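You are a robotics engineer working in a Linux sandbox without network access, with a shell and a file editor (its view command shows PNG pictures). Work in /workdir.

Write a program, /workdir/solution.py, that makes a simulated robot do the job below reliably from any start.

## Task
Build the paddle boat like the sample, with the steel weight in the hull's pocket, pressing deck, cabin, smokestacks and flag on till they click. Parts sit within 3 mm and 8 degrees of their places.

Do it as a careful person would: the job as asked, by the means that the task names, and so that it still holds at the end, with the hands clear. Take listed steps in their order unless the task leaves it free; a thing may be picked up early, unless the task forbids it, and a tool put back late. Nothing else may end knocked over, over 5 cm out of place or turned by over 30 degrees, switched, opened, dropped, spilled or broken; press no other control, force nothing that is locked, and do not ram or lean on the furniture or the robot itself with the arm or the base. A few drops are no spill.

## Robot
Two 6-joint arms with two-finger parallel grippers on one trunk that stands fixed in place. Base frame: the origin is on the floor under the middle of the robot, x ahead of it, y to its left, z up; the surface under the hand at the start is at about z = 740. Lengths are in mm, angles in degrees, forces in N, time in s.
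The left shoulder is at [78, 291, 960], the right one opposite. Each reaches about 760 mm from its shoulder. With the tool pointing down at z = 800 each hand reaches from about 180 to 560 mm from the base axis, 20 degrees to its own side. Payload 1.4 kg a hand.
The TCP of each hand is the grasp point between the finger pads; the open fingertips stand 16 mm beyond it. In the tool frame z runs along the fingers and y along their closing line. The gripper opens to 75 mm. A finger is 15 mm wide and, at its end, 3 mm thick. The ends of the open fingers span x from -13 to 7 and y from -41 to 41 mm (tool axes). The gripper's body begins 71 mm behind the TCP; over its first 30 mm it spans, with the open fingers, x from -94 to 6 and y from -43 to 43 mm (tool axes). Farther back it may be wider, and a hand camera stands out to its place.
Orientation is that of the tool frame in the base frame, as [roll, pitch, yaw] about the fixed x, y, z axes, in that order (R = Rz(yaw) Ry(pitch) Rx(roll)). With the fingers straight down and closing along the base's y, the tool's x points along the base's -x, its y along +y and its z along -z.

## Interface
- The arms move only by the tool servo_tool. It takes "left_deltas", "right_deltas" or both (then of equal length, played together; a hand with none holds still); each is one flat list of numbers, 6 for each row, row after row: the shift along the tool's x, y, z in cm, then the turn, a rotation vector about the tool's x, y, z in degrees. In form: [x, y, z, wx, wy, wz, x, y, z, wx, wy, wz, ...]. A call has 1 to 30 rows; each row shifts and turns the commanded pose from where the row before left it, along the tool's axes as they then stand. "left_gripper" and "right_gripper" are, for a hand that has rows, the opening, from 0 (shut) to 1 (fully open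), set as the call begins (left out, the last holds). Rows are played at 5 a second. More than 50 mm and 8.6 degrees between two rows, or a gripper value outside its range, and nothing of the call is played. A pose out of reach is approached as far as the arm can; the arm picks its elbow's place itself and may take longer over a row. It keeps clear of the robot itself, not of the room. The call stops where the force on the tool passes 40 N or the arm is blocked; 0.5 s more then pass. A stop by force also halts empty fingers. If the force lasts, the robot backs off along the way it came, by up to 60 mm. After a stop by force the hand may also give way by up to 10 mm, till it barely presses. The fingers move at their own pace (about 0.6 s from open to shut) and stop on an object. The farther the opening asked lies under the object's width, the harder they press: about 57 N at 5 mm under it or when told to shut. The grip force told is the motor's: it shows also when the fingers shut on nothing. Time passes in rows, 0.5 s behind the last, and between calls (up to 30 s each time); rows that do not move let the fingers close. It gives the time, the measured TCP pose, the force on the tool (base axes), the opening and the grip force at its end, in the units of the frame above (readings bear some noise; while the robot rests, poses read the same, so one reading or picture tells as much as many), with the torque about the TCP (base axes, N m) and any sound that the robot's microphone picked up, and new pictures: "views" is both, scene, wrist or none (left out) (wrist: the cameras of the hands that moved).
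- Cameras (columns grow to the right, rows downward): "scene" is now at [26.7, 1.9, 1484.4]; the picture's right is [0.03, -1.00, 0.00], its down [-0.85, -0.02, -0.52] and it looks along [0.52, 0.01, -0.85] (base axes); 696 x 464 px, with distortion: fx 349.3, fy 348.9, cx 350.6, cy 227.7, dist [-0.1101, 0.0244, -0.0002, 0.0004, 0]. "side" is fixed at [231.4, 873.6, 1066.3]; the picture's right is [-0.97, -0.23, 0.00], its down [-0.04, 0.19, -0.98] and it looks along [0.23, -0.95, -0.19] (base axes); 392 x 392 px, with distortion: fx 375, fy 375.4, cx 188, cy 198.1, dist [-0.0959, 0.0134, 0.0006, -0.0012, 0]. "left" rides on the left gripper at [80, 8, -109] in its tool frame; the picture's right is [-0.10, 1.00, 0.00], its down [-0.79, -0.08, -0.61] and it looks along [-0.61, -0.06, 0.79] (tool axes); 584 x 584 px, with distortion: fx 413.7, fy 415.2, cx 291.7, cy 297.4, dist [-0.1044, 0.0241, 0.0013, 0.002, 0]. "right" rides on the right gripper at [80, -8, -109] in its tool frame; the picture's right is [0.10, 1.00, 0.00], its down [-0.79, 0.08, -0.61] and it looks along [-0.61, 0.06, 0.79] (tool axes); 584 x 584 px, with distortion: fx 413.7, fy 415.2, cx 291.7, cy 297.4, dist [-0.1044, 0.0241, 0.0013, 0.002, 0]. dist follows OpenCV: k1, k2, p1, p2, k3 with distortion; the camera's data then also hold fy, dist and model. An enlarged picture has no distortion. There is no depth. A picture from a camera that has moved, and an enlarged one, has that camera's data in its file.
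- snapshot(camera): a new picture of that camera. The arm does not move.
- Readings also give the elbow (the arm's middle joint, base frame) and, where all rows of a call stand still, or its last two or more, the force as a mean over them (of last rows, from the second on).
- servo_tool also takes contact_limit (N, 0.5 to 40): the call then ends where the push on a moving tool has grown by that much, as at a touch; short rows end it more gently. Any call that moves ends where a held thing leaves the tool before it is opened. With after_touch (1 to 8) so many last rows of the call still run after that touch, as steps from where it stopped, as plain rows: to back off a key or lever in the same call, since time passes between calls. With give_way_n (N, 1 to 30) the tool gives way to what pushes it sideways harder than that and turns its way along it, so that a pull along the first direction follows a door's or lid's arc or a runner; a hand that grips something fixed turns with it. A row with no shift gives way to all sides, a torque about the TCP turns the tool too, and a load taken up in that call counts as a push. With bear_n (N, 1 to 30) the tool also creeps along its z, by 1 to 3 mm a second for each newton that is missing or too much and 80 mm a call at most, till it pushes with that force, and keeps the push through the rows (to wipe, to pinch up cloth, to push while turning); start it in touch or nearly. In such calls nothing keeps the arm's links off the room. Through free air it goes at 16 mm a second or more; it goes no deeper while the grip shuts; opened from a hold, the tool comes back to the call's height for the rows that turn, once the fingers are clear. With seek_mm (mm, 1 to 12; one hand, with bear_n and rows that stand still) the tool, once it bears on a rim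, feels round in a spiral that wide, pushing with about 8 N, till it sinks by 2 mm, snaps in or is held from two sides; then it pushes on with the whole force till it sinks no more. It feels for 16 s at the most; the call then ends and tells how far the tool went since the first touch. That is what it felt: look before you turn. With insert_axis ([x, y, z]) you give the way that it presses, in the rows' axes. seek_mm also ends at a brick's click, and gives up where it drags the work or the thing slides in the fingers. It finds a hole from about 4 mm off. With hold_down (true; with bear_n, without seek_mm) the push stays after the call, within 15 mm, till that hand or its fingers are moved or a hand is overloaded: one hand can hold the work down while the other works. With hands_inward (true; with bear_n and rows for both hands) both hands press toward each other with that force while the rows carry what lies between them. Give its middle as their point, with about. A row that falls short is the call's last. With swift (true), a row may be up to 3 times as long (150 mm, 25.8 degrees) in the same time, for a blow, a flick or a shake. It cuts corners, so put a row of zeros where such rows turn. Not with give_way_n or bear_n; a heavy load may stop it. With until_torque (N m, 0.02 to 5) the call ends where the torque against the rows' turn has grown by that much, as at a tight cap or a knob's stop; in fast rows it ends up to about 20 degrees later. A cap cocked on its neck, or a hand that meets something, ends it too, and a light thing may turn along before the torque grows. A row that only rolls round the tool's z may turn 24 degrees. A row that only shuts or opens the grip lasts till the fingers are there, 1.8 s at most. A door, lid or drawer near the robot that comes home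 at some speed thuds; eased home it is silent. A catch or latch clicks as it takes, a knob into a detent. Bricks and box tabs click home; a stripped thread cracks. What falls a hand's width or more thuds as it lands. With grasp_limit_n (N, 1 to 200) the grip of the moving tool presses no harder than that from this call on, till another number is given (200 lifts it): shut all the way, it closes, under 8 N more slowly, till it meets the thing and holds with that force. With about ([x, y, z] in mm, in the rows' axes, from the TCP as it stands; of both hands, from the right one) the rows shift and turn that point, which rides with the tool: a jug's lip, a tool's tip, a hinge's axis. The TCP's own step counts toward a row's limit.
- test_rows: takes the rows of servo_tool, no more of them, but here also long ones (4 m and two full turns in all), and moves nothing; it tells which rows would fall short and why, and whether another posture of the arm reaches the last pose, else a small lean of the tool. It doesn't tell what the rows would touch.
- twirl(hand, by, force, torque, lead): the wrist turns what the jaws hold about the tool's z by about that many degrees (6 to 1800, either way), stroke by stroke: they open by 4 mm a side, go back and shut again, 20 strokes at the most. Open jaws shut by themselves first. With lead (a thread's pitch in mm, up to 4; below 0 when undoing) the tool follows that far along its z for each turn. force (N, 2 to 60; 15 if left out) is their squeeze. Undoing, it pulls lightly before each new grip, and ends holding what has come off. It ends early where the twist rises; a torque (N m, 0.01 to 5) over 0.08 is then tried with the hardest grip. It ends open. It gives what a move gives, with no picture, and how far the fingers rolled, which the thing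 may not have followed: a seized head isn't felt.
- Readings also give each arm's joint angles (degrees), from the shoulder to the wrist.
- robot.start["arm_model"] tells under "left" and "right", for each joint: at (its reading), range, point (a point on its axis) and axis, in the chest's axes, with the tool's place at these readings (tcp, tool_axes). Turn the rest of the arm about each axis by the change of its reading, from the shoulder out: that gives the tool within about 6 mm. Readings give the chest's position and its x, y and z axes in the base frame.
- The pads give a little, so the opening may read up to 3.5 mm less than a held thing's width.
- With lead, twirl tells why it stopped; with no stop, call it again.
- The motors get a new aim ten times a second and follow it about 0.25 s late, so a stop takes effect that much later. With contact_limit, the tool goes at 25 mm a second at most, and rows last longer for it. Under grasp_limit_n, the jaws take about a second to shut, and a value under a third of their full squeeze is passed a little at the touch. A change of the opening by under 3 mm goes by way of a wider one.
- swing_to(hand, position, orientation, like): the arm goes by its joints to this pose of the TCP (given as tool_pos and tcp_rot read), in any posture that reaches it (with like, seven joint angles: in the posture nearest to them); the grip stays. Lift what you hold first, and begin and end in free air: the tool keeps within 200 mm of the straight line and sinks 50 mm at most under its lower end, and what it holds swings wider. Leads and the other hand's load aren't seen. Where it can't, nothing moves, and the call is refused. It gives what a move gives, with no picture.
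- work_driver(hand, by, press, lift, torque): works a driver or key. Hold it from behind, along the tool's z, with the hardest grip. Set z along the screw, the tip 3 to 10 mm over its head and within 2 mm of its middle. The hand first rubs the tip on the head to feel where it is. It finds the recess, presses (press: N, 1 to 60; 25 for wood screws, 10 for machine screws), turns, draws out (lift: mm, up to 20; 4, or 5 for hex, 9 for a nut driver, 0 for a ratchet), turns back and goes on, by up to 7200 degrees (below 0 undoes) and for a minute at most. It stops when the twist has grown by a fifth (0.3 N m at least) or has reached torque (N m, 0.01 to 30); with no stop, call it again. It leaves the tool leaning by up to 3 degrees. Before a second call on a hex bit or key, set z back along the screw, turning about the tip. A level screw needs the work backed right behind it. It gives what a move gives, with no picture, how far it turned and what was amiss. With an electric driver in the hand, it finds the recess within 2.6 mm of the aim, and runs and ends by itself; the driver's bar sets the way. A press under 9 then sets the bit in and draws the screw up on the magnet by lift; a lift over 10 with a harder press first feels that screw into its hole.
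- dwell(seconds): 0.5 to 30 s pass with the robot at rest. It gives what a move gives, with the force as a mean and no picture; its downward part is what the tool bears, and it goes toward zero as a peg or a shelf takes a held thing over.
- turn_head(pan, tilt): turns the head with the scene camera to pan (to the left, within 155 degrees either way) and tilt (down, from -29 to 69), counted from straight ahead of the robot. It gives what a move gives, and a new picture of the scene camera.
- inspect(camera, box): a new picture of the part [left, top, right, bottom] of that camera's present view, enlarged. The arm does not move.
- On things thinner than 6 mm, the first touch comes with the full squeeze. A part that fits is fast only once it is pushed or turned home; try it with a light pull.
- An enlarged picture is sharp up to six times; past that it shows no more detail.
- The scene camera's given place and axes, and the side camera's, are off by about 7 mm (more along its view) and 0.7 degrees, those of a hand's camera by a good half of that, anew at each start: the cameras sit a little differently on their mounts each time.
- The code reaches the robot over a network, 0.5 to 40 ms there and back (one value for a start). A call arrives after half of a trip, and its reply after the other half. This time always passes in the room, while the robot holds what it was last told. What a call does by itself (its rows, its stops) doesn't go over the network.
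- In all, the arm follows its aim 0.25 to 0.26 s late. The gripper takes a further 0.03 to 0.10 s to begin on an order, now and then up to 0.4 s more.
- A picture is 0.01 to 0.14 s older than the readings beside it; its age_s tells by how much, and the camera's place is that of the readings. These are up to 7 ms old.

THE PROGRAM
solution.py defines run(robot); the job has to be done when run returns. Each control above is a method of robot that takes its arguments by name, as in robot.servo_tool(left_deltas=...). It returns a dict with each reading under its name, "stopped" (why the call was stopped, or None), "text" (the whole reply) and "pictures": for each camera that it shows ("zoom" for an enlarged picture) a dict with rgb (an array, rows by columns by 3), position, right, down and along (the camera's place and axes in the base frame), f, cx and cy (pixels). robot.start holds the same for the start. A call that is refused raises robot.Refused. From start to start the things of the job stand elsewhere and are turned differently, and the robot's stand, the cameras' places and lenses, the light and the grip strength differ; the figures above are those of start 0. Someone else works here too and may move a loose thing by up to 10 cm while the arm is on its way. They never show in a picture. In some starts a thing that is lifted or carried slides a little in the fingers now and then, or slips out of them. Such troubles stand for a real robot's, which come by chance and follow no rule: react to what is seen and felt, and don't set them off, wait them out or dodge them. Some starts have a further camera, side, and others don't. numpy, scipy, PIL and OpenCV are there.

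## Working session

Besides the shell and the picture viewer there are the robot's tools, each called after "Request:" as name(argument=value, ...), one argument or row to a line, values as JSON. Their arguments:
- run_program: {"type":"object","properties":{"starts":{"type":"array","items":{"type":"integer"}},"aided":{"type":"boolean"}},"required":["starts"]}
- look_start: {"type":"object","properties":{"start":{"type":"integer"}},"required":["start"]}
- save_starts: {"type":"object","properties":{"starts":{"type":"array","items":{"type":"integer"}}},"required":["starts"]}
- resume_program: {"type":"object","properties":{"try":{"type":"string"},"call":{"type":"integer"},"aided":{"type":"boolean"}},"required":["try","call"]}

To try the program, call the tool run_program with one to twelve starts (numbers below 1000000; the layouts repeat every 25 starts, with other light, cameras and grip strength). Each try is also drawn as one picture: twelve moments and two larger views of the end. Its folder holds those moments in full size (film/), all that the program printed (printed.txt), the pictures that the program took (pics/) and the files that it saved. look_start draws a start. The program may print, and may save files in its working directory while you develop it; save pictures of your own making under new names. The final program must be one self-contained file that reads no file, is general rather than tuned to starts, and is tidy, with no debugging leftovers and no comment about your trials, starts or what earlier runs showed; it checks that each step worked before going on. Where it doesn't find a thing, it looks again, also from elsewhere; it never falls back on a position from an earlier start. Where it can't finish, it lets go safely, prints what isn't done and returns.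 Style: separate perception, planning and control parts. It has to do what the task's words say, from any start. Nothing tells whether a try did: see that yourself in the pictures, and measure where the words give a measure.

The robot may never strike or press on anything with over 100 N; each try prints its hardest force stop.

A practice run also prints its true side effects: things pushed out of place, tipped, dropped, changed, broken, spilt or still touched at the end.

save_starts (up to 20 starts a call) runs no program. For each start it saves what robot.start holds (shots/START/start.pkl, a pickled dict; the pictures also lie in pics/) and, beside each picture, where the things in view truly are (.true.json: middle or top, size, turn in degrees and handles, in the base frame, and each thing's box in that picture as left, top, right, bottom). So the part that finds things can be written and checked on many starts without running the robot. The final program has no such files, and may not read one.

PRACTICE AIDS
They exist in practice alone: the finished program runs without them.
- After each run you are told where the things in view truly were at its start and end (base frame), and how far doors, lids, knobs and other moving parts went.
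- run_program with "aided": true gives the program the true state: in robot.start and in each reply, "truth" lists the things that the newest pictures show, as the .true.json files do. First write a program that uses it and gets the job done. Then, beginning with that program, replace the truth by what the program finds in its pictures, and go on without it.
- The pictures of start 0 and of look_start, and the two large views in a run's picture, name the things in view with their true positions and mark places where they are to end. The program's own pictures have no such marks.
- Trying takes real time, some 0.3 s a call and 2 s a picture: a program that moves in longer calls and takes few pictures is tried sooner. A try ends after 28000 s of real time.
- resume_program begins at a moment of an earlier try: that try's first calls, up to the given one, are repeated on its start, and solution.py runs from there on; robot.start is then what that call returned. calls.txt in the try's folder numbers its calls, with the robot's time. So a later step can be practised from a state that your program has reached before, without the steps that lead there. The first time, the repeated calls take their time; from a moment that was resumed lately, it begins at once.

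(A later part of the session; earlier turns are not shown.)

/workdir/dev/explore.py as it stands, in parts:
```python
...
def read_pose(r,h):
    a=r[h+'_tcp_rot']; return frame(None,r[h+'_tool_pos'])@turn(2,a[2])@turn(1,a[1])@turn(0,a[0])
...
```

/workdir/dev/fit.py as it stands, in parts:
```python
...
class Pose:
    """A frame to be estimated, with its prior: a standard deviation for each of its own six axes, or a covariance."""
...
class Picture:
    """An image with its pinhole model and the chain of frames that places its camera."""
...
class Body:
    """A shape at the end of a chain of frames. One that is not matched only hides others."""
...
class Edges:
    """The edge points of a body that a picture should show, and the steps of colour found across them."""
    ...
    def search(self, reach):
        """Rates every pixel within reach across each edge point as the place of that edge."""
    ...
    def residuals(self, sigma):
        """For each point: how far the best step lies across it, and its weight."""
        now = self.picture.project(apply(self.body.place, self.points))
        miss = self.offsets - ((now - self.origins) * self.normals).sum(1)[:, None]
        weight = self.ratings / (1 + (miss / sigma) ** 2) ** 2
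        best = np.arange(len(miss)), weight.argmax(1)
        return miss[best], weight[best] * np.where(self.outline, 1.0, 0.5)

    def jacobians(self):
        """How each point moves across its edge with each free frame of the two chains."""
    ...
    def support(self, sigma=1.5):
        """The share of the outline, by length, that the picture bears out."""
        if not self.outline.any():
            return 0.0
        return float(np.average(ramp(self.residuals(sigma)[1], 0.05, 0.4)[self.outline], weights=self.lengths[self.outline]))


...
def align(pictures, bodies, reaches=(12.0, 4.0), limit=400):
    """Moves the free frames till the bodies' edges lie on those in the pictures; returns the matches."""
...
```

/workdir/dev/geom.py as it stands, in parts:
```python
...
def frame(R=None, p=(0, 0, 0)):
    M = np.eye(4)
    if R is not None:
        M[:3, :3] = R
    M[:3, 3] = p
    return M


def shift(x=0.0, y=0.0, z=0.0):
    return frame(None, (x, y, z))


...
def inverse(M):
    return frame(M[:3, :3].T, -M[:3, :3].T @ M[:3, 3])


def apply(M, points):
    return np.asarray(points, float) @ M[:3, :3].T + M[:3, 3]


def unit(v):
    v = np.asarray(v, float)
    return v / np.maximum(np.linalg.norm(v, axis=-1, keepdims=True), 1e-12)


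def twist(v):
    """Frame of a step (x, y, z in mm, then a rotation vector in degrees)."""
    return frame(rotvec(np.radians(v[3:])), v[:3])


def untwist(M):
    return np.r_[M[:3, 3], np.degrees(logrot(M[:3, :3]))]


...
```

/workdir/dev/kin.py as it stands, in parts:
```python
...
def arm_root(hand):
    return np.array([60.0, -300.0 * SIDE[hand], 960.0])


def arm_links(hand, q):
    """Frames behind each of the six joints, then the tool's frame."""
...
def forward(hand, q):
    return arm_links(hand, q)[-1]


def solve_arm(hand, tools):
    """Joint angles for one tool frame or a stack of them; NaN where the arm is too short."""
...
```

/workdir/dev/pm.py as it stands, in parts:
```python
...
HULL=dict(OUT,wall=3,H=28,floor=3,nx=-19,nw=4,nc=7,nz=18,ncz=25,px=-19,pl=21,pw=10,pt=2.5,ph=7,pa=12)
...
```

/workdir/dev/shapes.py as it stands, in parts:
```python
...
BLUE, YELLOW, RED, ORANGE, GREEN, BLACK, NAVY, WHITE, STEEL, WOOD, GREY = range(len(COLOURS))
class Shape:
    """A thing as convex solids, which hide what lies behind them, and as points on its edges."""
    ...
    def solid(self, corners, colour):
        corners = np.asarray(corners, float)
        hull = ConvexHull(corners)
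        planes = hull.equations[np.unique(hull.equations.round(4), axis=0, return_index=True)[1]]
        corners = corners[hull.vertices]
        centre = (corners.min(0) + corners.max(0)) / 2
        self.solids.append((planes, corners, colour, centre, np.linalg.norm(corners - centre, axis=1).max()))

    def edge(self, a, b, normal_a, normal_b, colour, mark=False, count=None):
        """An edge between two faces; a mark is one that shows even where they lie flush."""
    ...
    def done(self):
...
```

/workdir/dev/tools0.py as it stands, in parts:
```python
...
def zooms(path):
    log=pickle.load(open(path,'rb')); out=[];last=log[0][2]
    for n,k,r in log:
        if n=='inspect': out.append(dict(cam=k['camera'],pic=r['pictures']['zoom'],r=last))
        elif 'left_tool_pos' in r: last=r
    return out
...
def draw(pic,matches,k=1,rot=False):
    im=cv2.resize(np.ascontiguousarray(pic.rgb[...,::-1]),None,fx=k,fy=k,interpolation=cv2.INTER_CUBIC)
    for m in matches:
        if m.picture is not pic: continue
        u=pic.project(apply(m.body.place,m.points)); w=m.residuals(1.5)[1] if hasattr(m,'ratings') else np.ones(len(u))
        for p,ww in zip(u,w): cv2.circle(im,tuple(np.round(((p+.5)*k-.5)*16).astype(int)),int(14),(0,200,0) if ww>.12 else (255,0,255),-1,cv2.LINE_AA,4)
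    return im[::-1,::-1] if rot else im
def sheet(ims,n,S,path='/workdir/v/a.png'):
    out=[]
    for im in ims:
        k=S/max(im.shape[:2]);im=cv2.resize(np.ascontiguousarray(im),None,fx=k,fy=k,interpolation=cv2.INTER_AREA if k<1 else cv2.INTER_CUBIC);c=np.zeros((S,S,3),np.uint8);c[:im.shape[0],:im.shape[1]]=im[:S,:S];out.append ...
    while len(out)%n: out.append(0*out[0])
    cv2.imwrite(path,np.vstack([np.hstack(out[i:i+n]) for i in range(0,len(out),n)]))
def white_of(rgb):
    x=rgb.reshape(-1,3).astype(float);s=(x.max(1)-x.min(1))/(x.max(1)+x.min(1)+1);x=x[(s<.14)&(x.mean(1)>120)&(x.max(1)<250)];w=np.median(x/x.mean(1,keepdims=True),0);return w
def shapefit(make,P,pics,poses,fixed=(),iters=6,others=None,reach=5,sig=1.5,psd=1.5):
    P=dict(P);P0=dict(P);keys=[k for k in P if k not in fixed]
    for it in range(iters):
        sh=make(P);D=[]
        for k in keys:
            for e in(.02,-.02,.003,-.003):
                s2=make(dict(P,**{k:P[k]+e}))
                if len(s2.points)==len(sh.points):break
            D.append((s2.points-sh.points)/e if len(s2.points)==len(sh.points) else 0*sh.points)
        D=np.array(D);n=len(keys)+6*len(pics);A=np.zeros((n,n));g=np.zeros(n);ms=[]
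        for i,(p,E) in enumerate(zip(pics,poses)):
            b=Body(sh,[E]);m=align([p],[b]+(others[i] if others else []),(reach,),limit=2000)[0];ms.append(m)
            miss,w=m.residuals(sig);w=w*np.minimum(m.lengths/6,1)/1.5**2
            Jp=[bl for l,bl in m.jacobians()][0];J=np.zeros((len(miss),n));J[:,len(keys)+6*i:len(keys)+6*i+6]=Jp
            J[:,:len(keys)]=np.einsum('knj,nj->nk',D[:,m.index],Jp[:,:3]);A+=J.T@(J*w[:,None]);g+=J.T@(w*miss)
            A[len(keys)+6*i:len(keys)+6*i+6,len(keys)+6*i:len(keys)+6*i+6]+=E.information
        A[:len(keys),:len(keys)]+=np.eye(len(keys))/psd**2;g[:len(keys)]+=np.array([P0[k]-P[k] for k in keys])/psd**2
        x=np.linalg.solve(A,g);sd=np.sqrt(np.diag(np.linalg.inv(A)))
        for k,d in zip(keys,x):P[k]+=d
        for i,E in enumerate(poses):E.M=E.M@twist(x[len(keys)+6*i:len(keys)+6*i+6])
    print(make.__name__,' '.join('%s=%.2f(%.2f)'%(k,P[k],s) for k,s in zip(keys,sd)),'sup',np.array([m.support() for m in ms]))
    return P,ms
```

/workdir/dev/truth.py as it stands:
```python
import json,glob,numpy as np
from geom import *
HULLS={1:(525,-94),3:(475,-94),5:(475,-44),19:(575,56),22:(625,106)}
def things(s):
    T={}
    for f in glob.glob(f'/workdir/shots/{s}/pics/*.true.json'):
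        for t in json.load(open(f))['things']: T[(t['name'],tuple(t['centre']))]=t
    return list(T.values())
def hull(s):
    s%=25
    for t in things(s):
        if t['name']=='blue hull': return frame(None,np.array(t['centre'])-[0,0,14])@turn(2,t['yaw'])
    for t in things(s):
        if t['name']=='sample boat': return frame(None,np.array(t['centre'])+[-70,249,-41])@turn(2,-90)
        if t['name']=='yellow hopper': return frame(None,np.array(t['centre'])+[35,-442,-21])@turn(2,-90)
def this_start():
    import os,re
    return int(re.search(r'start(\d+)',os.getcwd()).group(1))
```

View /workdir/v/a.png

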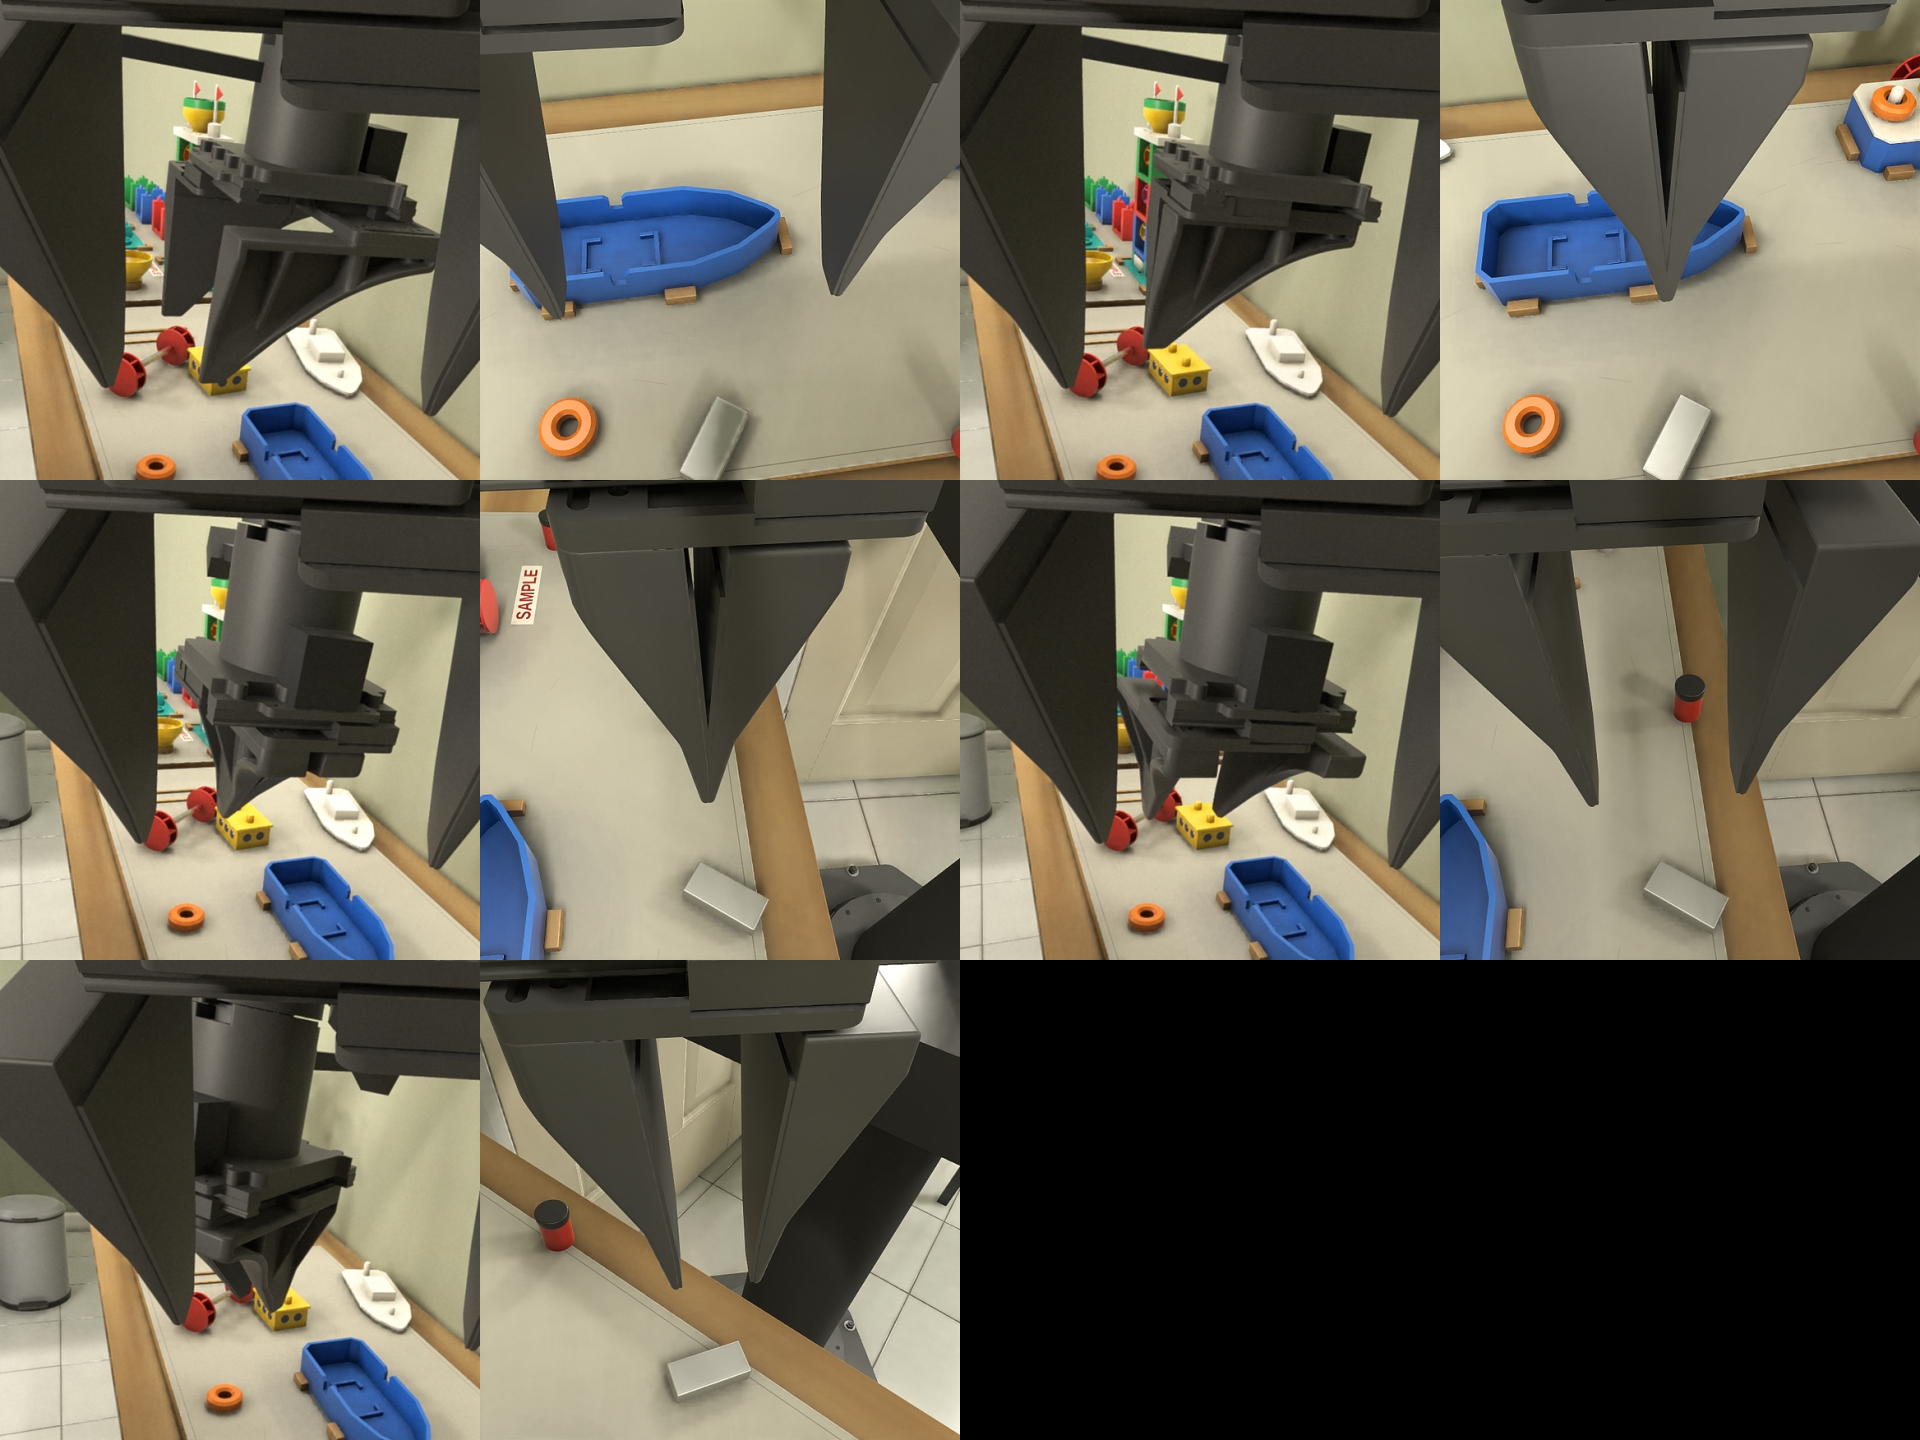

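```bash
cd /workdir; cat > t3.py <<'EOF'
exec(open('/workdir/dev/tools0.py').read())
import truth
from scipy.optimize import least_squares
pm.HULL.update(H=27,floor=2.8,nz=16,ncz=24.4,nc=7.2,pl=20.75,pw=9.7,pt=2.65,ph=6.7,pa=12.25)
sh=pm.hull(pm.HULL);data={}
for run,s in(('005',0),('006',8),('006',21)):
    Z=zooms(f'/workdir/runs/{run}_start{s}/log.pkl');H=truth.hull(s)@shift(z=1)
    for z in Z[1:45]:
        p=Picture(z['pic'],white=white_of(z['pic']['rgb']));best=None
        for d in([0,0,0],[10,0,0],[-10,0,0],[0,12,0],[0,-12,0]):
            E=Pose(H@shift(*d),[15,15,15,4,4,4]);m=align([p],[Body(sh,[E])],(60,35,20,10,5,3))[0]
            if best is None or m.support()>best[0]:best=(m.support(),E)
            if best[0]>.9:break
        E=best[1];cam=H@inverse(E.M)@p.reported;rd=read_pose(z['r'],z['cam'])
        if best[0]>.75:data.setdefault((s,z['cam']),[]).append((solve_arm(z['cam'],rd),cam,inverse(rd)@p.reported,H))
pickle.dump(data,open('cal.pkl','wb'));print({k:len(v) for k,v in data.items()})
EOF
python3 t3.py
cat > t4.py <<'EOF'
exec(open('/workdir/dev/tools0.py').read())
from scipy.optimize import least_squares
data=pickle.load(open('cal.pkl','rb'))
def torques(h,q):
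    L=arm_links(h,q);s=SIDE[h]
    ms=[(1.3,apply(L[1],[0,0,132])),(1.0,apply(L[2],[125,0,45])),(.45,apply(L[3],[30,0,-55])),(.4,apply(L[4],[0,0,0])),(.7,apply(L[5],[0,0,-70]))]
    ax=[L[0][:3,2]*s,L[1][:3,1],L[2][:3,1],L[3][:3,1],-s*L[4][:3,0],-s*L[5][:3,2]]
    return np.array([sum(np.cross(c-L[j][:3,3],[0,0,-9.81e-3*m])@ax[j] for m,c in ms[max(0,j-1):]) for j in range(6)])
for (s,h),D in data.items():
    Q=np.array([d[0] for d in D]);M0=D[0][2];H=D[0][3];TQ=np.array([torques(h,q) for q in Q])
    def res(x,mode):
        out=[]
        for (q,cam,_,_),tq in zip(D,TQ):
            dq=x[:6]+(x[12:18]*tq if mode>=1 else 0)+(x[24:30]*(q-Q.mean(0))/50 if mode>=3 else 0)
            P=forward(h,q+dq)
            if mode>=2:P=frame(None,arm_root(h))@twist(x[18:24])@frame(None,-arm_root(h))@P
            C=P@M0@twist(x[6:12]);A=inverse(C)@H;B=inverse(cam)@H;out.append(untwist(inverse(A)@B))
        return np.array(out)
    for mode in(0,1,2,3):
        sd=np.r_[[3]*6,[4]*3,[.5]*3,[.3,.3,.3,1,1,1],[3]*3,[1]*3,[1]*6]
        r=least_squares(lambda x:np.r_[(res(x,mode)/[.5,.5,.5,.25,.25,.25]).ravel(),x/sd],np.zeros(30),loss='soft_l1')
        x=r.x;print(s,h,mode,'rms',res(x,mode).std(0),'off',x[:6],'mount',x[6:12],*([] if mode<1 else['flex',x[13:18]]),*([] if mode<2 else['base',x[18:24]]),*([] if mode<3 else['scale',x[24:]]))
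EOF
python3 t4.py
```

```text
{(0, 'left'): 22, (0, 'right'): 22, (8, 'left'): 22, (8, 'right'): 22, (21, 'left'): 22, (21, 'right'): 22}
0 left 0 rms [2.17 2.32 2.29 0.35 0.42 0.27] off [-1.02  0.76 -1.14  3.68 -0.35 -2.12] mount [-2.31 -2.03 10.61  0.74 -0.27 -0.04]
0 left 1 rms [2.53 1.27 1.   0.33 0.48 0.24] off [-1.28  3.55 -3.31  3.9  -0.82 -2.41] mount [-1.25 -2.22  6.03  0.22 -0.22 -0.04] flex [-0.12  0.06  0.67 -2.61  0.  ]
0 left 2 rms [0.8  0.66 0.55 0.11 0.11 0.18] off [ 0.24 -0.41  0.76  3.76 -1.04 -0.88] mount [-0.85 -0.87  4.67  0.18 -0.18 -0.06] flex [ 0.08 -0.07  0.48  0.49 -0.  ] base [17.62  2.99 -4.55  0.38 -0.91 -0.03]
0 left 3 rms [0.78 0.64 0.54 0.12 0.11 0.17] off [ 0.23 -0.45  0.49  3.84 -1.05 -0.89] mount [-0.93 -0.74  4.45  0.18 -0.17 -0.05] flex [ 0.1  -0.06  0.48  0.05 -0.  ] base [17.04  3.31 -4.83  0.4  -0.88 -0.03] scale [-0.15 -0.18  0.01  0.01 -0.2  -0.12]
0 right 0 rms [0.99 0.91 0.95 0.15 0.2  0.21] off [ 0.57 -0.09  0.49 -0.83  1.37 -2.93] mount [-0.37 -0.36 -4.95 -0.05 -0.26 -0.26]
0 right 1 rms [0.91 0.89 0.81 0.14 0.17 0.21] off [ 0.6  -0.39  3.19 -0.96  1.39 -2.92] mount [-0.56 -0.8  -4.48 -0.03 -0.26 -0.25] flex [ 0.03 -0.5   0.48 -0.03  0.  ]
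0 right 2 rms [0.9  0.85 0.45 0.11 0.12 0.17] off [ 0.5  -0.43  2.41 -1.25  0.68 -2.6 ] mount [-1.38 -0.67 -3.6   0.03 -0.2  -0.16] flex [ 0.05 -0.29  0.46  0.39 -0.  ] base [ 0.25  0.64  1.76 -0.59 -0.89  0.05]
0 right 3 rms [0.9  0.81 0.45 0.12 0.11 0.13] off [ 0.56 -0.23  1.65 -0.49  0.69 -2.53] mount [-1.28 -0.72 -3.44  0.04 -0.21 -0.17] flex [ 0.01 -0.17 -0.31  0.16 -0.  ] base [ 0.75  0.44  0.51 -0.58 -0.91  0.06] scale [ 0.02  0.03 -0.3  -0.73 -0.14 -0.08]
8 left 0 rms [0.98 0.94 1.87 0.28 0.33 0.26] off [ 0.47 -0.62  1.1  -2.07  0.67  0.28] mount [-4.04  3.69 -1.03 -0.25  0.27  0.37]
8 left 1 rms [0.98 0.55 0.61 0.21 0.22 0.23] off [ 0.84 -3.02  2.68 -2.53  1.25  0.52] mount [-2.01  3.24  2.1  -0.01 -0.01  0.06] flex [ 0.15 -0.08  0.09  1.41  0.  ]
8 left 2 rms [0.94 0.51 0.3  0.07 0.09 0.16] off [ 0.49 -0.79  1.1  -2.43  0.93  0.43] mount [-1.12  2.98  2.94  0.09 -0.11 -0.05] flex [ 0.08 -0.05  0.34  0.81 -0.  ] base [-6.58 -0.07 -0.24  0.19 -0.88 -0.05]
8 left 3 rms [0.95 0.48 0.3  0.07 0.08 0.15] off [ 0.48 -0.64  1.01 -2.46  0.92  0.41] mount [-1.16  3.23  2.57  0.09 -0.11 -0.05] flex [ 0.07 -0.05  0.31  0.43 -0.  ] base [-6.96  0.05 -0.17  0.2  -0.83 -0.05] scale [-0.11 -0.11 -0.08 -0.06 -0.15 -0.07]
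8 right 0 rms [1.58 0.89 0.89 0.12 0.14 0.18] off [-0.52  0.43 -0.4   1.04 -0.77 -4.67] mount [ 2.33 -0.59 -1.21 -0.4   0.02 -0.16]
8 right 1 rms [1.59 0.87 0.82 0.1  0.14 0.18] off [-0.52  0.62  0.32  0.96 -0.77 -4.68] mount [ 2.22 -1.06 -1.07 -0.44  0.03 -0.15] flex [-0.01 -0.17  0.48 -0.13  0.  ]
8 right 2 rms [0.83 0.9  0.36 0.09 0.1  0.15] off [-0.31 -0.03  1.27  0.78 -1.57 -4.13] mount [ 1.46  0.19 -2.1  -0.48  0.03 -0.13] flex [ 0.07 -0.03  0.27  1.55  0.  ] base [ 6.48  2.23 -3.4   0.06 -1.85 -0.03]
8 right 3 rms [0.84 0.78 0.33 0.07 0.1  0.13] off [-0.33  1.17  0.57  0.52 -1.57 -4.18] mount [ 1.38  1.34 -3.36 -0.52  0.04 -0.11] flex [ 0.01 -0.04  0.45  0.29  0.  ] base [ 4.3   0.87 -2.1  -0.05 -1.62 -0.04] scale [-0.86  0.03  0.03  0.23 -0.62 -0.  ]
21 left 0 rms [1.49 1.58 2.08 0.43 0.41 0.35] off [ 1.15 -0.71  1.55 -4.01  1.18 -0.24] mount [-6.45 -2.13 -2.96 -0.67 -0.04  0.12]
21 left 1 rms [1.4  0.96 0.82 0.33 0.3  0.34] off [ 1.43 -3.83  3.23 -4.07  1.51 -0.12] mount [-5.   -3.99  0.58 -0.45 -0.06  0.09] flex [ 0.18 -0.05 -0.51  1.88  0.  ]
21 left 2 rms [0.99 0.8  0.33 0.09 0.1  0.16] off [ 0.06 -1.1   0.58 -4.08  0.75 -0.73] mount [-2.35 -3.38  2.44 -0.08 -0.47 -0.16] flex [ 0.08 -0.01  0.18  0.17  0.  ] base [-15.97  -5.09  -2.68   0.38  -0.79  -0.01]
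21 left 3 rms [1.01 0.69 0.32 0.07 0.08 0.15] off [ 0.07 -0.43  0.2  -4.22  0.83 -0.77] mount [-2.3  -2.21  1.49 -0.1  -0.49 -0.17] flex [ 0.07 -0.01  0.08  0.13  0.  ] base [-16.94  -4.39  -1.62   0.35  -0.7   -0.01] scale [-0.52 -0.22 -0.13 -0.1  -0.18 -0.08]
21 right 0 rms [1.18 0.8  0.78 0.17 0.15 0.13] off [-0.28  0.03 -0.01  1.21  0.78  1.66] mount [ 6.92  0.8  -5.25 -0.04 -0.14 -0.21]
21 right 1 rms [1.14 0.63 0.62 0.14 0.17 0.14] off [-0.3   0.34 -0.67  1.03  0.7   1.65] mount [ 6.9   0.67 -5.61 -0.1  -0.13 -0.21] flex [-0.01  0.06  0.53 -0.67  0.  ]
21 right 2 rms [0.91 0.59 0.47 0.07 0.12 0.12] off [-0.08 -0.67  0.46  0.94  0.51  1.95] mount [ 6.58  0.38 -6.54 -0.18 -0.11 -0.18] flex [0.05 0.12 0.21 0.29 0.  ] base [ 6.03  0.64 -0.68 -0.04 -0.72 -0.01]
21 right 3 rms [0.89 0.56 0.43 0.08 0.11 0.11] off [-0.09 -1.48  0.82  0.94  0.49  1.95] mount [ 6.53  0.59 -6.73 -0.19 -0.11 -0.18] flex [ 0.15 -0.    0.21  0.04 -0.  ] base [ 4.82  0.07 -0.   -0.11 -0.61 -0.01] scale [-0.27 -0.83 -0.04 -0.05 -0.14 -0.08]
```

```bash
cd /workdir
cat > t4.py <<'EOF'
exec(open('/workdir/dev/tools0.py').read())
from scipy.optimize import least_squares
data=pickle.load(open('cal.pkl','rb'))
def torques(h,q):
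    L=arm_links(h,q);s=SIDE[h]
    ms=[(1.3,apply(L[1],[0,0,132])),(1.0,apply(L[2],[125,0,45])),(.45,apply(L[3],[30,0,-55])),(.4,apply(L[4],[0,0,0])),(.7,apply(L[5],[0,0,-70]))]
    ax=[L[0][:3,2]*s,L[1][:3,1],L[2][:3,1],L[3][:3,1],-s*L[4][:3,0],-s*L[5][:3,2]]
    return np.array([sum(np.cross(c-L[j][:3,3],[0,0,-9.81e-3*m])@ax[j] for m,c in ms[max(0,j-1):]) for j in range(6)])
for (s,h),D in data.items():
    Q=np.array([d[0] for d in D]);M0=D[0][2];H=D[0][3];TQ=np.array([torques(h,q) for q in Q])
    S=np.clip(np.diff(np.vstack([[0,-20,110,80,90,0],Q]),axis=0)/1.0,-1,1)
    if s==0: print(TQ.mean(0),TQ.std(0))
    def res(x,mode):
        out=[]
        for (q,cam,_,_),tq,sg in zip(D,TQ,S):
            dq=x[:6]+(x[12:18]*tq if mode>=1 else 0)+x[24:30]*sg
            P=frame(None,arm_root(h))@twist(x[18:24])@frame(None,-arm_root(h))@forward(h,q+dq)
            C=P@M0@twist(x[6:12]);A=inverse(C)@H;B=inverse(cam)@H;out.append(untwist(inverse(A)@B))
        return np.array(out)
    for mode in(0,1):
        sd=np.r_[[1,1,1,3,3,3],[4]*3,[.5]*3,[.3,.3,.3,1,1,1],[10]*3,[1]*3,[.3]*6]
        r=least_squares(lambda x:np.r_[(res(x,mode)/[.3,.3,.3,.15,.15,.15]).ravel(),x/sd],np.zeros(30),loss='linear')
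        x=r.x;print(s,h,mode,'rms',res(x,mode).std(0),'off',x[:6],'mount',x[6:12],'base',x[18:24],'lash',x[24:],*([] if mode<1 else['flex',x[13:18]]))
EOF
python3 t4.py
python3 - <<'EOF'
exec(open('/workdir/dev/tools0.py').read())
Z=zooms('/workdir/runs/005_start0/log.pkl')
ims=[]
for i in (46,48):
    z=Z[i];print({k:v for k,v in z['pic'].items() if k in('f','cx','cy')},z['r']['left_opening'])
    im=cv2.resize(np.ascontiguousarray((255*(z['pic']['rgb'][...,::-1]/255.)**.6).astype(np.uint8)),None,fx=1.5,fy=1.5,interpolation=cv2.INTER_CUBIC)
    for g in range(0,584,50):
        c=int(g*1.5);im[::5,c]=(255,0,255);im[c,::5]=(255,0,255);cv2.putText(im,str(g),(c+2,12),0,.4,(0,0,255));cv2.putText(im,str(g),(2,c-2),0,.4,(0,0,255))
    ims.append(im)
cv2.imwrite('/workdir/v/a.png',np.hstack(ims))
EOF
```

```text
[ 0.    8.48  5.49  0.64 -0.03  0.  ] [0.   2.44 0.24 0.32 0.11 0.  ]
0 left 0 rms [0.49 0.49 0.34 0.11 0.12 0.09] off [ 0.05  1.34 -0.26  3.96 -1.02 -1.08] mount [-0.93  0.61  3.44  0.17 -0.22 -0.09] base [14.82  3.46 -5.09  0.14 -1.15 -0.05] lash [-0.15 -0.08 -0.03 -0.02 -0.07 -0.11]
0 left 1 rms [0.46 0.4  0.31 0.08 0.09 0.09] off [ 0.04  0.12 -0.05  4.   -1.04 -1.09] mount [-1.03 -0.03  4.24  0.18 -0.22 -0.08] base [15.89  2.72 -5.96  0.28 -0.96 -0.04] lash [-0.15 -0.07 -0.02 -0.01 -0.08 -0.1 ] flex [ 0.05  0.    0.37  0.28 -0.  ]
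[ 0.    9.27  5.66  0.66 -0.06 -0.  ] [0.   1.45 0.18 0.2  0.11 0.  ]
0 right 0 rms [0.41 0.42 0.29 0.11 0.12 0.12] off [ 0.12  1.16  0.1  -0.95  0.71 -2.92] mount [-1.22  1.38 -5.05  0.02 -0.12 -0.14] base [-3.1   0.82  0.57 -0.17 -1.1   0.12] lash [-0.18 -0.05 -0.05 -0.07 -0.09 -0.07]
0 right 1 rms [0.41 0.36 0.28 0.09 0.09 0.1 ] off [ 0.11  0.1   0.82 -0.92  0.74 -2.96] mount [-1.1   0.39 -3.89 -0.02 -0.14 -0.16] base [-1.82  2.55 -0.3  -0.03 -1.22  0.11] lash [-0.17 -0.06 -0.05 -0.07 -0.07 -0.07] flex [ 0.06 -0.03  0.21  1.07 -0.  ]
8 left 0 rms [0.38 0.35 0.28 0.09 0.09 0.1 ] off [ 0.16  1.03  0.11 -2.45  0.86  0.21] mount [-1.09  4.62  1.1   0.06 -0.15 -0.07] base [-9.5  -0.05  0.36  0.08 -0.97 -0.16] lash [-0.14 -0.02 -0.02 -0.01 -0.05 -0.09]
8 left 1 rms [0.35 0.23 0.18 0.07 0.06 0.09] off [ 0.19  0.08  0.23 -2.42  0.89  0.26] mount [-1.05  3.74  2.31  0.05 -0.14 -0.06] base [-8.3  -0.46 -0.2   0.07 -1.02 -0.19] lash [-0.13 -0.02  0.   -0.   -0.06 -0.1 ] flex [0.05 0.04 0.24 0.89 0.  ]
8 right 0 rms [0.28 0.35 0.28 0.07 0.1  0.11] off [-0.26  0.7  -0.08  0.93 -1.48 -4.3 ] mount [ 1.17  1.92 -4.2  -0.45  0.1  -0.12] base [ 2.88  1.21 -2.31 -0.53 -0.84 -0.26] lash [-0.16 -0.03 -0.01 -0.03 -0.05 -0.07]
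8 right 1 rms [0.26 0.32 0.25 0.07 0.08 0.09] off [-0.28  0.14 -0.07  0.91 -1.52 -4.31] mount [ 1.25  0.98 -3.03 -0.48  0.08 -0.14] base [ 3.68  2.14 -2.77 -0.36 -1.14 -0.28] lash [-0.15 -0.04 -0.01 -0.03 -0.04 -0.06] flex [0.04 0.07 0.16 0.95 0.  ]
21 left 0 rms [0.41 0.35 0.3  0.09 0.1  0.08] off [-0.15  1.62 -0.54 -4.28  0.7  -1.15] mount [-2.25 -1.59  0.6  -0.12 -0.52 -0.27] base [-20.56  -5.68  -0.05   0.02  -1.11   0.15] lash [-0.16 -0.01 -0.   -0.   -0.08 -0.05]
21 left 1 rms [0.42 0.24 0.25 0.06 0.07 0.08] off [-0.12  0.84 -0.76 -4.28  0.75 -1.1 ] mount [-2.23 -2.57  1.9  -0.12 -0.51 -0.26] base [-19.95  -5.72  -0.69   0.    -1.14   0.12] lash [-0.16 -0.01  0.01  0.   -0.08 -0.06] flex [0.03 0.09 0.21 0.68 0.  ]
21 right 0 rms [0.27 0.26 0.24 0.09 0.09 0.09] off [0.08 0.77 0.33 1.05 0.61 2.26] mount [ 6.1   1.97 -8.61 -0.21  0.   -0.17] base [ 4.92 -2.14 -0.13 -0.09 -0.71  0.08] lash [-0.16 -0.05 -0.01 -0.03 -0.08 -0.03]
21 right 1 rms [0.27 0.22 0.2  0.06 0.07 0.08] off [ 0.08 -0.12  0.31  1.17  0.6   2.25] mount [ 6.17  1.5  -7.8  -0.2  -0.02 -0.2 ] base [ 5.93 -1.51 -1.88 -0.1  -0.69  0.08] lash [-0.15 -0.05 -0.01 -0.02 -0.08 -0.03] flex [0.04 0.04 0.25 0.47 0.  ]
{'f': 607.7, 'cx': 311.9, 'cy': 282.2} 75.0
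{'f': 600.9, 'cx': 303.8, 'cy': 288.7} 0.0
```

View /workdir/v/a.png

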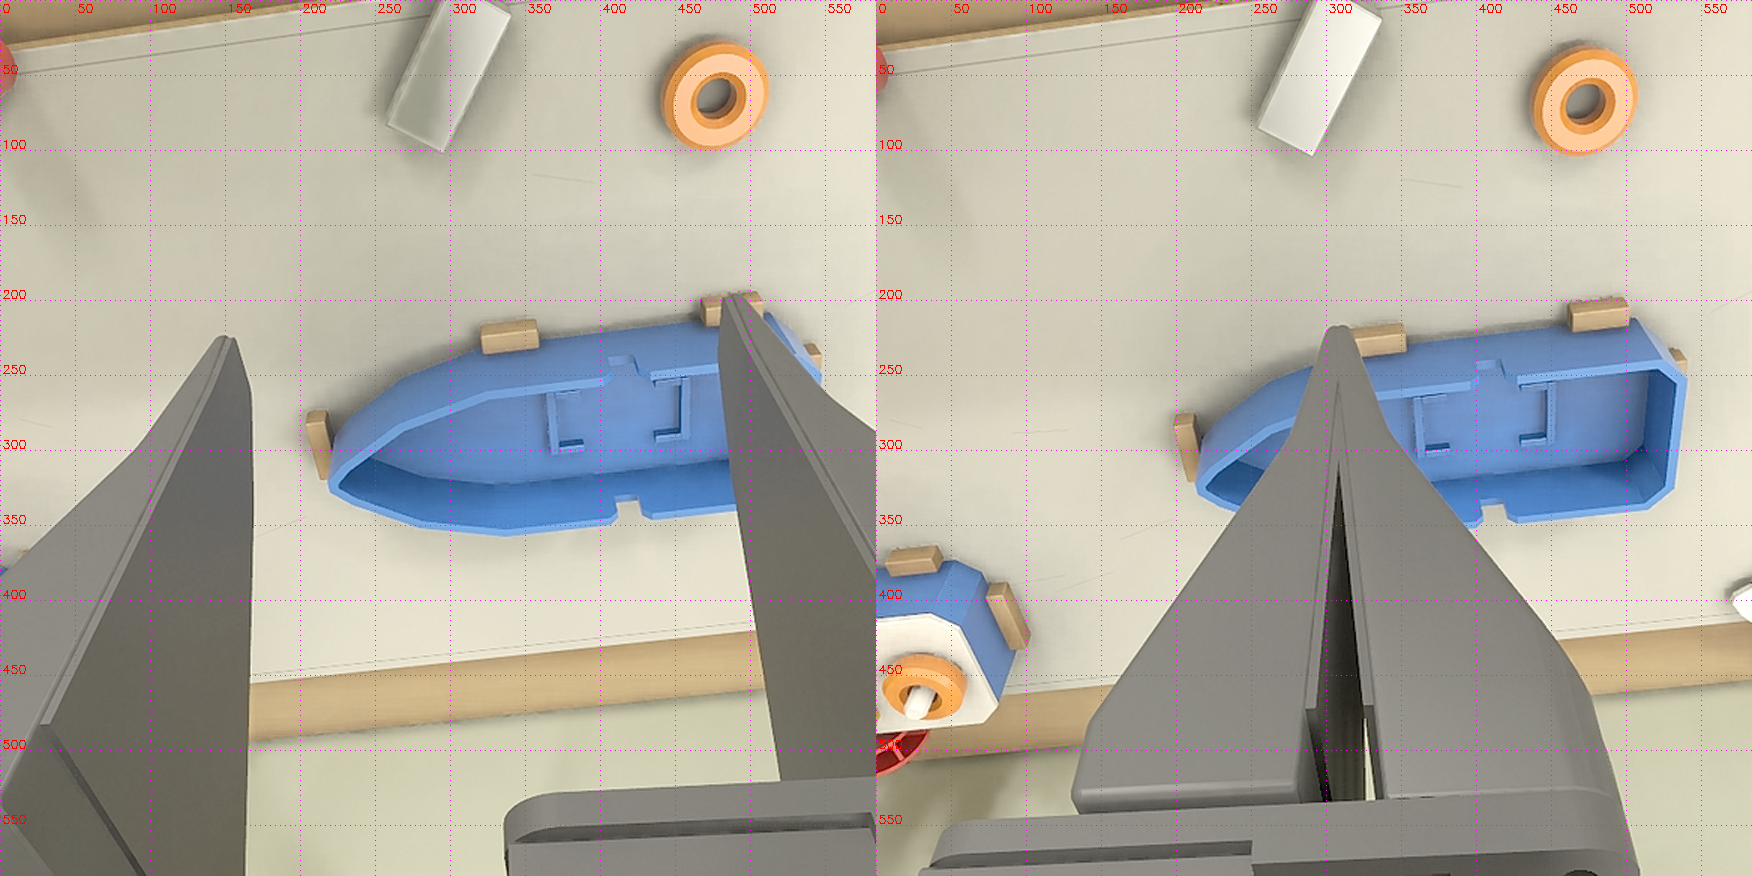

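```bash
cd /workdir; cat >> dev/pm.py <<'EOF'
FZ=[None,10,2,-8,-20,-35,-50,-60]
FING={'zt':16}
for i,(xf,xb,yi,yo) in enumerate([(7,0,-.5,2.5),(7,-5,-.5,3.5),(7,-11,-.2,5),(7,-19,0,8),(7,-30,.5,14),(7,-46,1,21),(7,-68,2,26),(7,-90,2.5,27)]):
    FING.update({f'xf{i}':xf,f'xb{i}':xb,f'yi{i}':yi,f'yo{i}':yo})
def finger(p,sg=1):
    s=Shape(2);S=[]
    for i,z in enumerate(FZ):
        z=p['zt'] if z is None else z
        S.append(np.array([[p[f'xf{i}'],sg*p[f'yi{i}'],z],[p[f'xf{i}'],sg*p[f'yo{i}'],z],[p[f'xb{i}'],sg*p[f'yo{i}'],z],[p[f'xb{i}'],sg*p[f'yi{i}'],z]]))
    for n,(a,b) in enumerate(zip(S,S[1:])):
        s.solid(np.vstack([a,b]),GREY);c=(a.mean(0)+b.mean(0))/2
        N=[]
        for k in range(4):
            v=unit(np.cross(a[(k+1)%4]-b[k],b[(k+1)%4]-a[k]));N.append(v*np.sign(v@((a[k]+a[(k+1)%4]+b[k]+b[(k+1)%4])/4-c)))
        for k in range(4):
            s.edge(a[k],b[k],N[k-1],N[k],GREY,count=6)
            if n==0:s.edge(a[k],a[(k+1)%4],N[k],[0,0,1],GREY,count=3)
    return s.done()
EOF
cat > t5.py <<'EOF'
exec(open('/workdir/dev/tools0.py').read())
views=[]  # picture, hand pose var chain, opening
mounts={};free=[]
def mount(key,M):
    if key not in mounts: mounts[key]=Pose(M,[2.5,2.5,4,.3,.3,.3])
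    return mounts[key]
for run,s in(('005',0),('006',8),('006',21)):
    for z in zooms(f'/workdir/runs/{run}_start{s}/log.pkl')[45:]:
        p=Picture(z['pic'],white=white_of(z['pic']['rgb']));L=read_pose(z['r'],'left')
        if z['cam']=='left': p.chain=[mount((s,'left'),inverse(L)@p.reported)];own=True
        else: p.chain=[Pose(np.eye(4),[15,15,15,4,4,4]),inverse(L)@p.reported];own=False
        views.append((p,z['r']['left_opening'],own,s))
for s in range(25):
    d=pickle.load(open(f'shots/{s}/start.pkl','rb'))
    for h in HANDS:
        p=Picture(d['pictures'][h],white=white_of(d['pictures'][h]['rgb']));p.chain=[mount((s,h),inverse(read_pose(d,h))@p.reported)];views.append((p,75,True,s))
P=dict(pm.FING);P0=dict(P);keys=list(P)
def bodies(P,o): return [Body(pm.finger(P,sg),[shift(y=sg*o/2)]) for sg in(1,-1)]
BS={}
def B(o):
    if o not in BS:BS[o]=bodies(P,o)
    return BS[o]
good=[]
for v in views:
    p,o,own,s=v
    if own: m=align([p],B(o),(25,15,8))
    else:
        best=None
        for d in [(a,b,c) for a in(-15,0,15) for b in (0,) for c in(-12,0,12)]:
            p.chain[0].M=p.chain[0].prior=shift(*d);m=align([p],B(o),(30,15,8,4));sup=np.mean([k.support(3) for k in m]) if m else 0
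            if best is None or sup>best[0]:best=(sup,p.chain[0].M)
        p.chain[0].M=best[1];p.chain[0].prior=np.eye(4);print(s,o,'%.2f'%best[0],untwist(best[1]))
        if best[0]<.55:continue
    good.append(v)
poses=list({id(v[0].chain[0]):v[0].chain[0] for v in good}.values())
for it in range(12):
    BS={};D={sg:np.array([(pm.finger(dict(P,**{k:P[k]+.01}),sg).points-pm.finger(P,sg).points)/.01 for k in keys]) for sg in(1,-1)}
    n=len(keys)+6*len(poses);A=np.zeros((n,n));g=np.zeros(n);ms=[];reach=[12,12,10,8,8,6,6,4,4,4,4,4][it]
    for p,o,own,s in good:
        for b,sg in zip(B(o),(1,-1)):
            m=Edges(p,b,B(o))
            if len(m.index)<4:continue
            m.search(reach);ms.append(m);miss,w=m.residuals(reach/3);w=w*m.outline*np.minimum(m.lengths/6,1)/1.5**2*(1 if p.f>450 else .3)
            Jp=[bl for l,bl in m.jacobians()][0];k=len(keys)+6*poses.index(p.chain[0]);J=np.zeros((len(miss),n));J[:,k:k+6]=Jp
            pull=-Jp[:,:3]@p.chain[0].M[:3,:3].T
            J[:,:len(keys)]=np.einsum('knj,nj->nk',D[sg][:,m.index],pull);A+=J.T@(J*w[:,None]);g+=J.T@(w*miss)
    for i,E in enumerate(poses):
        k=len(keys)+6*i;A[k:k+6,k:k+6]+=E.information;g[k:k+6]+=E.information@untwist(inverse(E.M)@E.prior)
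    sd=np.array([.3 if k=='zt' else 3 for k in keys]);A[:len(keys),:len(keys)]+=np.diag(sd**-2.);g[:len(keys)]+=np.array([P0[k]-P[k] for k in keys])/sd**2
    x=np.linalg.solve(A,g)
    for k,d in zip(keys,x):P[k]+=d
    for i,E in enumerate(poses):E.M=E.M@twist(x[len(keys)+6*i:len(keys)+6*i+6])
print(P['zt']);print(np.array([[P[f'{a}{i}'] for a in('xf','xb','yi','yo')] for i in range(8)]))
U=np.array([untwist(inverse(m.prior)@m.M) for m in mounts.values()]);print(U.mean(0),U.std(0))
for k in((0,'left'),(0,'right'),(8,'left'),(8,'right'),(21,'left'),(21,'right')):print(k,untwist(inverse(mounts[k].prior)@mounts[k].M))
pickle.dump(P,open('fing.pkl','wb'))
sheet([(255*(draw(v[0],ms,rot=True)/255.)**.7).astype(np.uint8) for v in good[:6]],3,584)
EOF
python3 t5.py
```

```text
0 75.0 0.68 [-7.69 21.36 13.   -0.44 -7.78 -4.96]
0 0.0 0.84 [-1.49  0.79  4.12 -2.83 -8.01 -6.34]
0 0.0 0.63 [-18.24  -7.61  -9.15   0.93  -7.08   0.55]
0 40.0 0.62 [-10.76  -4.59  -2.12  -9.26  -3.23   0.68]
0 19.9 0.60 [ 0.33  4.97  0.29 -6.27 -2.94 -2.21]
8 75.0 0.74 [ 3.85 22.51  3.85 -3.36  0.17 -4.85]
8 0.0 0.85 [ 8.02  7.8  -2.58 -5.63  0.01 -6.5 ]
8 0.0 0.61 [-12.07 -13.33 -15.3    9.26  -2.28   0.99]
8 40.0 0.58 [ 9.15 -6.54 -1.36 -3.68  4.43 -0.41]
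8 20.0 0.52 [ 6.99 -9.74  4.13  0.85 -3.78 -2.62]
21 74.9 0.45 [-3.43 30.52 11.67 -3.76  4.41 -1.08]
21 0.0 0.74 [ 1.09 14.34  4.15 -5.32  4.52 -1.89]
21 0.0 0.45 [22.52  1.77  9.68  1.76  2.41  2.04]
21 39.9 0.47 [-6.73 -8.05 -8.53  6.1  -0.6  -1.17]
21 19.9 0.57 [15.46 -4.72  5.6   5.39  2.03  2.25]
15.781260577985412
[[  5.66  -5.08  -0.04   2.53]
 [  6.97 -10.62  -0.01   2.7 ]
 [  6.91 -17.28  -0.09   4.18]
 [  6.83 -25.43   0.32   5.75]
 [  7.33 -35.19   0.76   9.23]
 [  7.54 -46.92   1.2   15.48]
 [  7.92 -66.11   2.13  21.38]
 [  8.34 -92.78   2.84  23.64]]
[ 0.1  -0.62  0.37  0.02 -0.02  0.01] [1.84 2.49 4.35 0.09 0.14 0.13]
(0, 'left') [-1.14 -0.7   5.68  0.11 -0.3  -0.02]
(0, 'right') [-0.8   0.16 -2.41 -0.01 -0.08 -0.12]
(8, 'left') [-1.19  3.29  4.01  0.   -0.41  0.16]
(8, 'right') [ 1.37  1.66 -2.1  -0.11  0.02 -0.06]
(21, 'left') [-2.29 -3.49  4.47  0.05 -0.53 -0.23]
(21, 'right') [ 5.43  0.96 -6.17 -0.06  0.14 -0.14]
```

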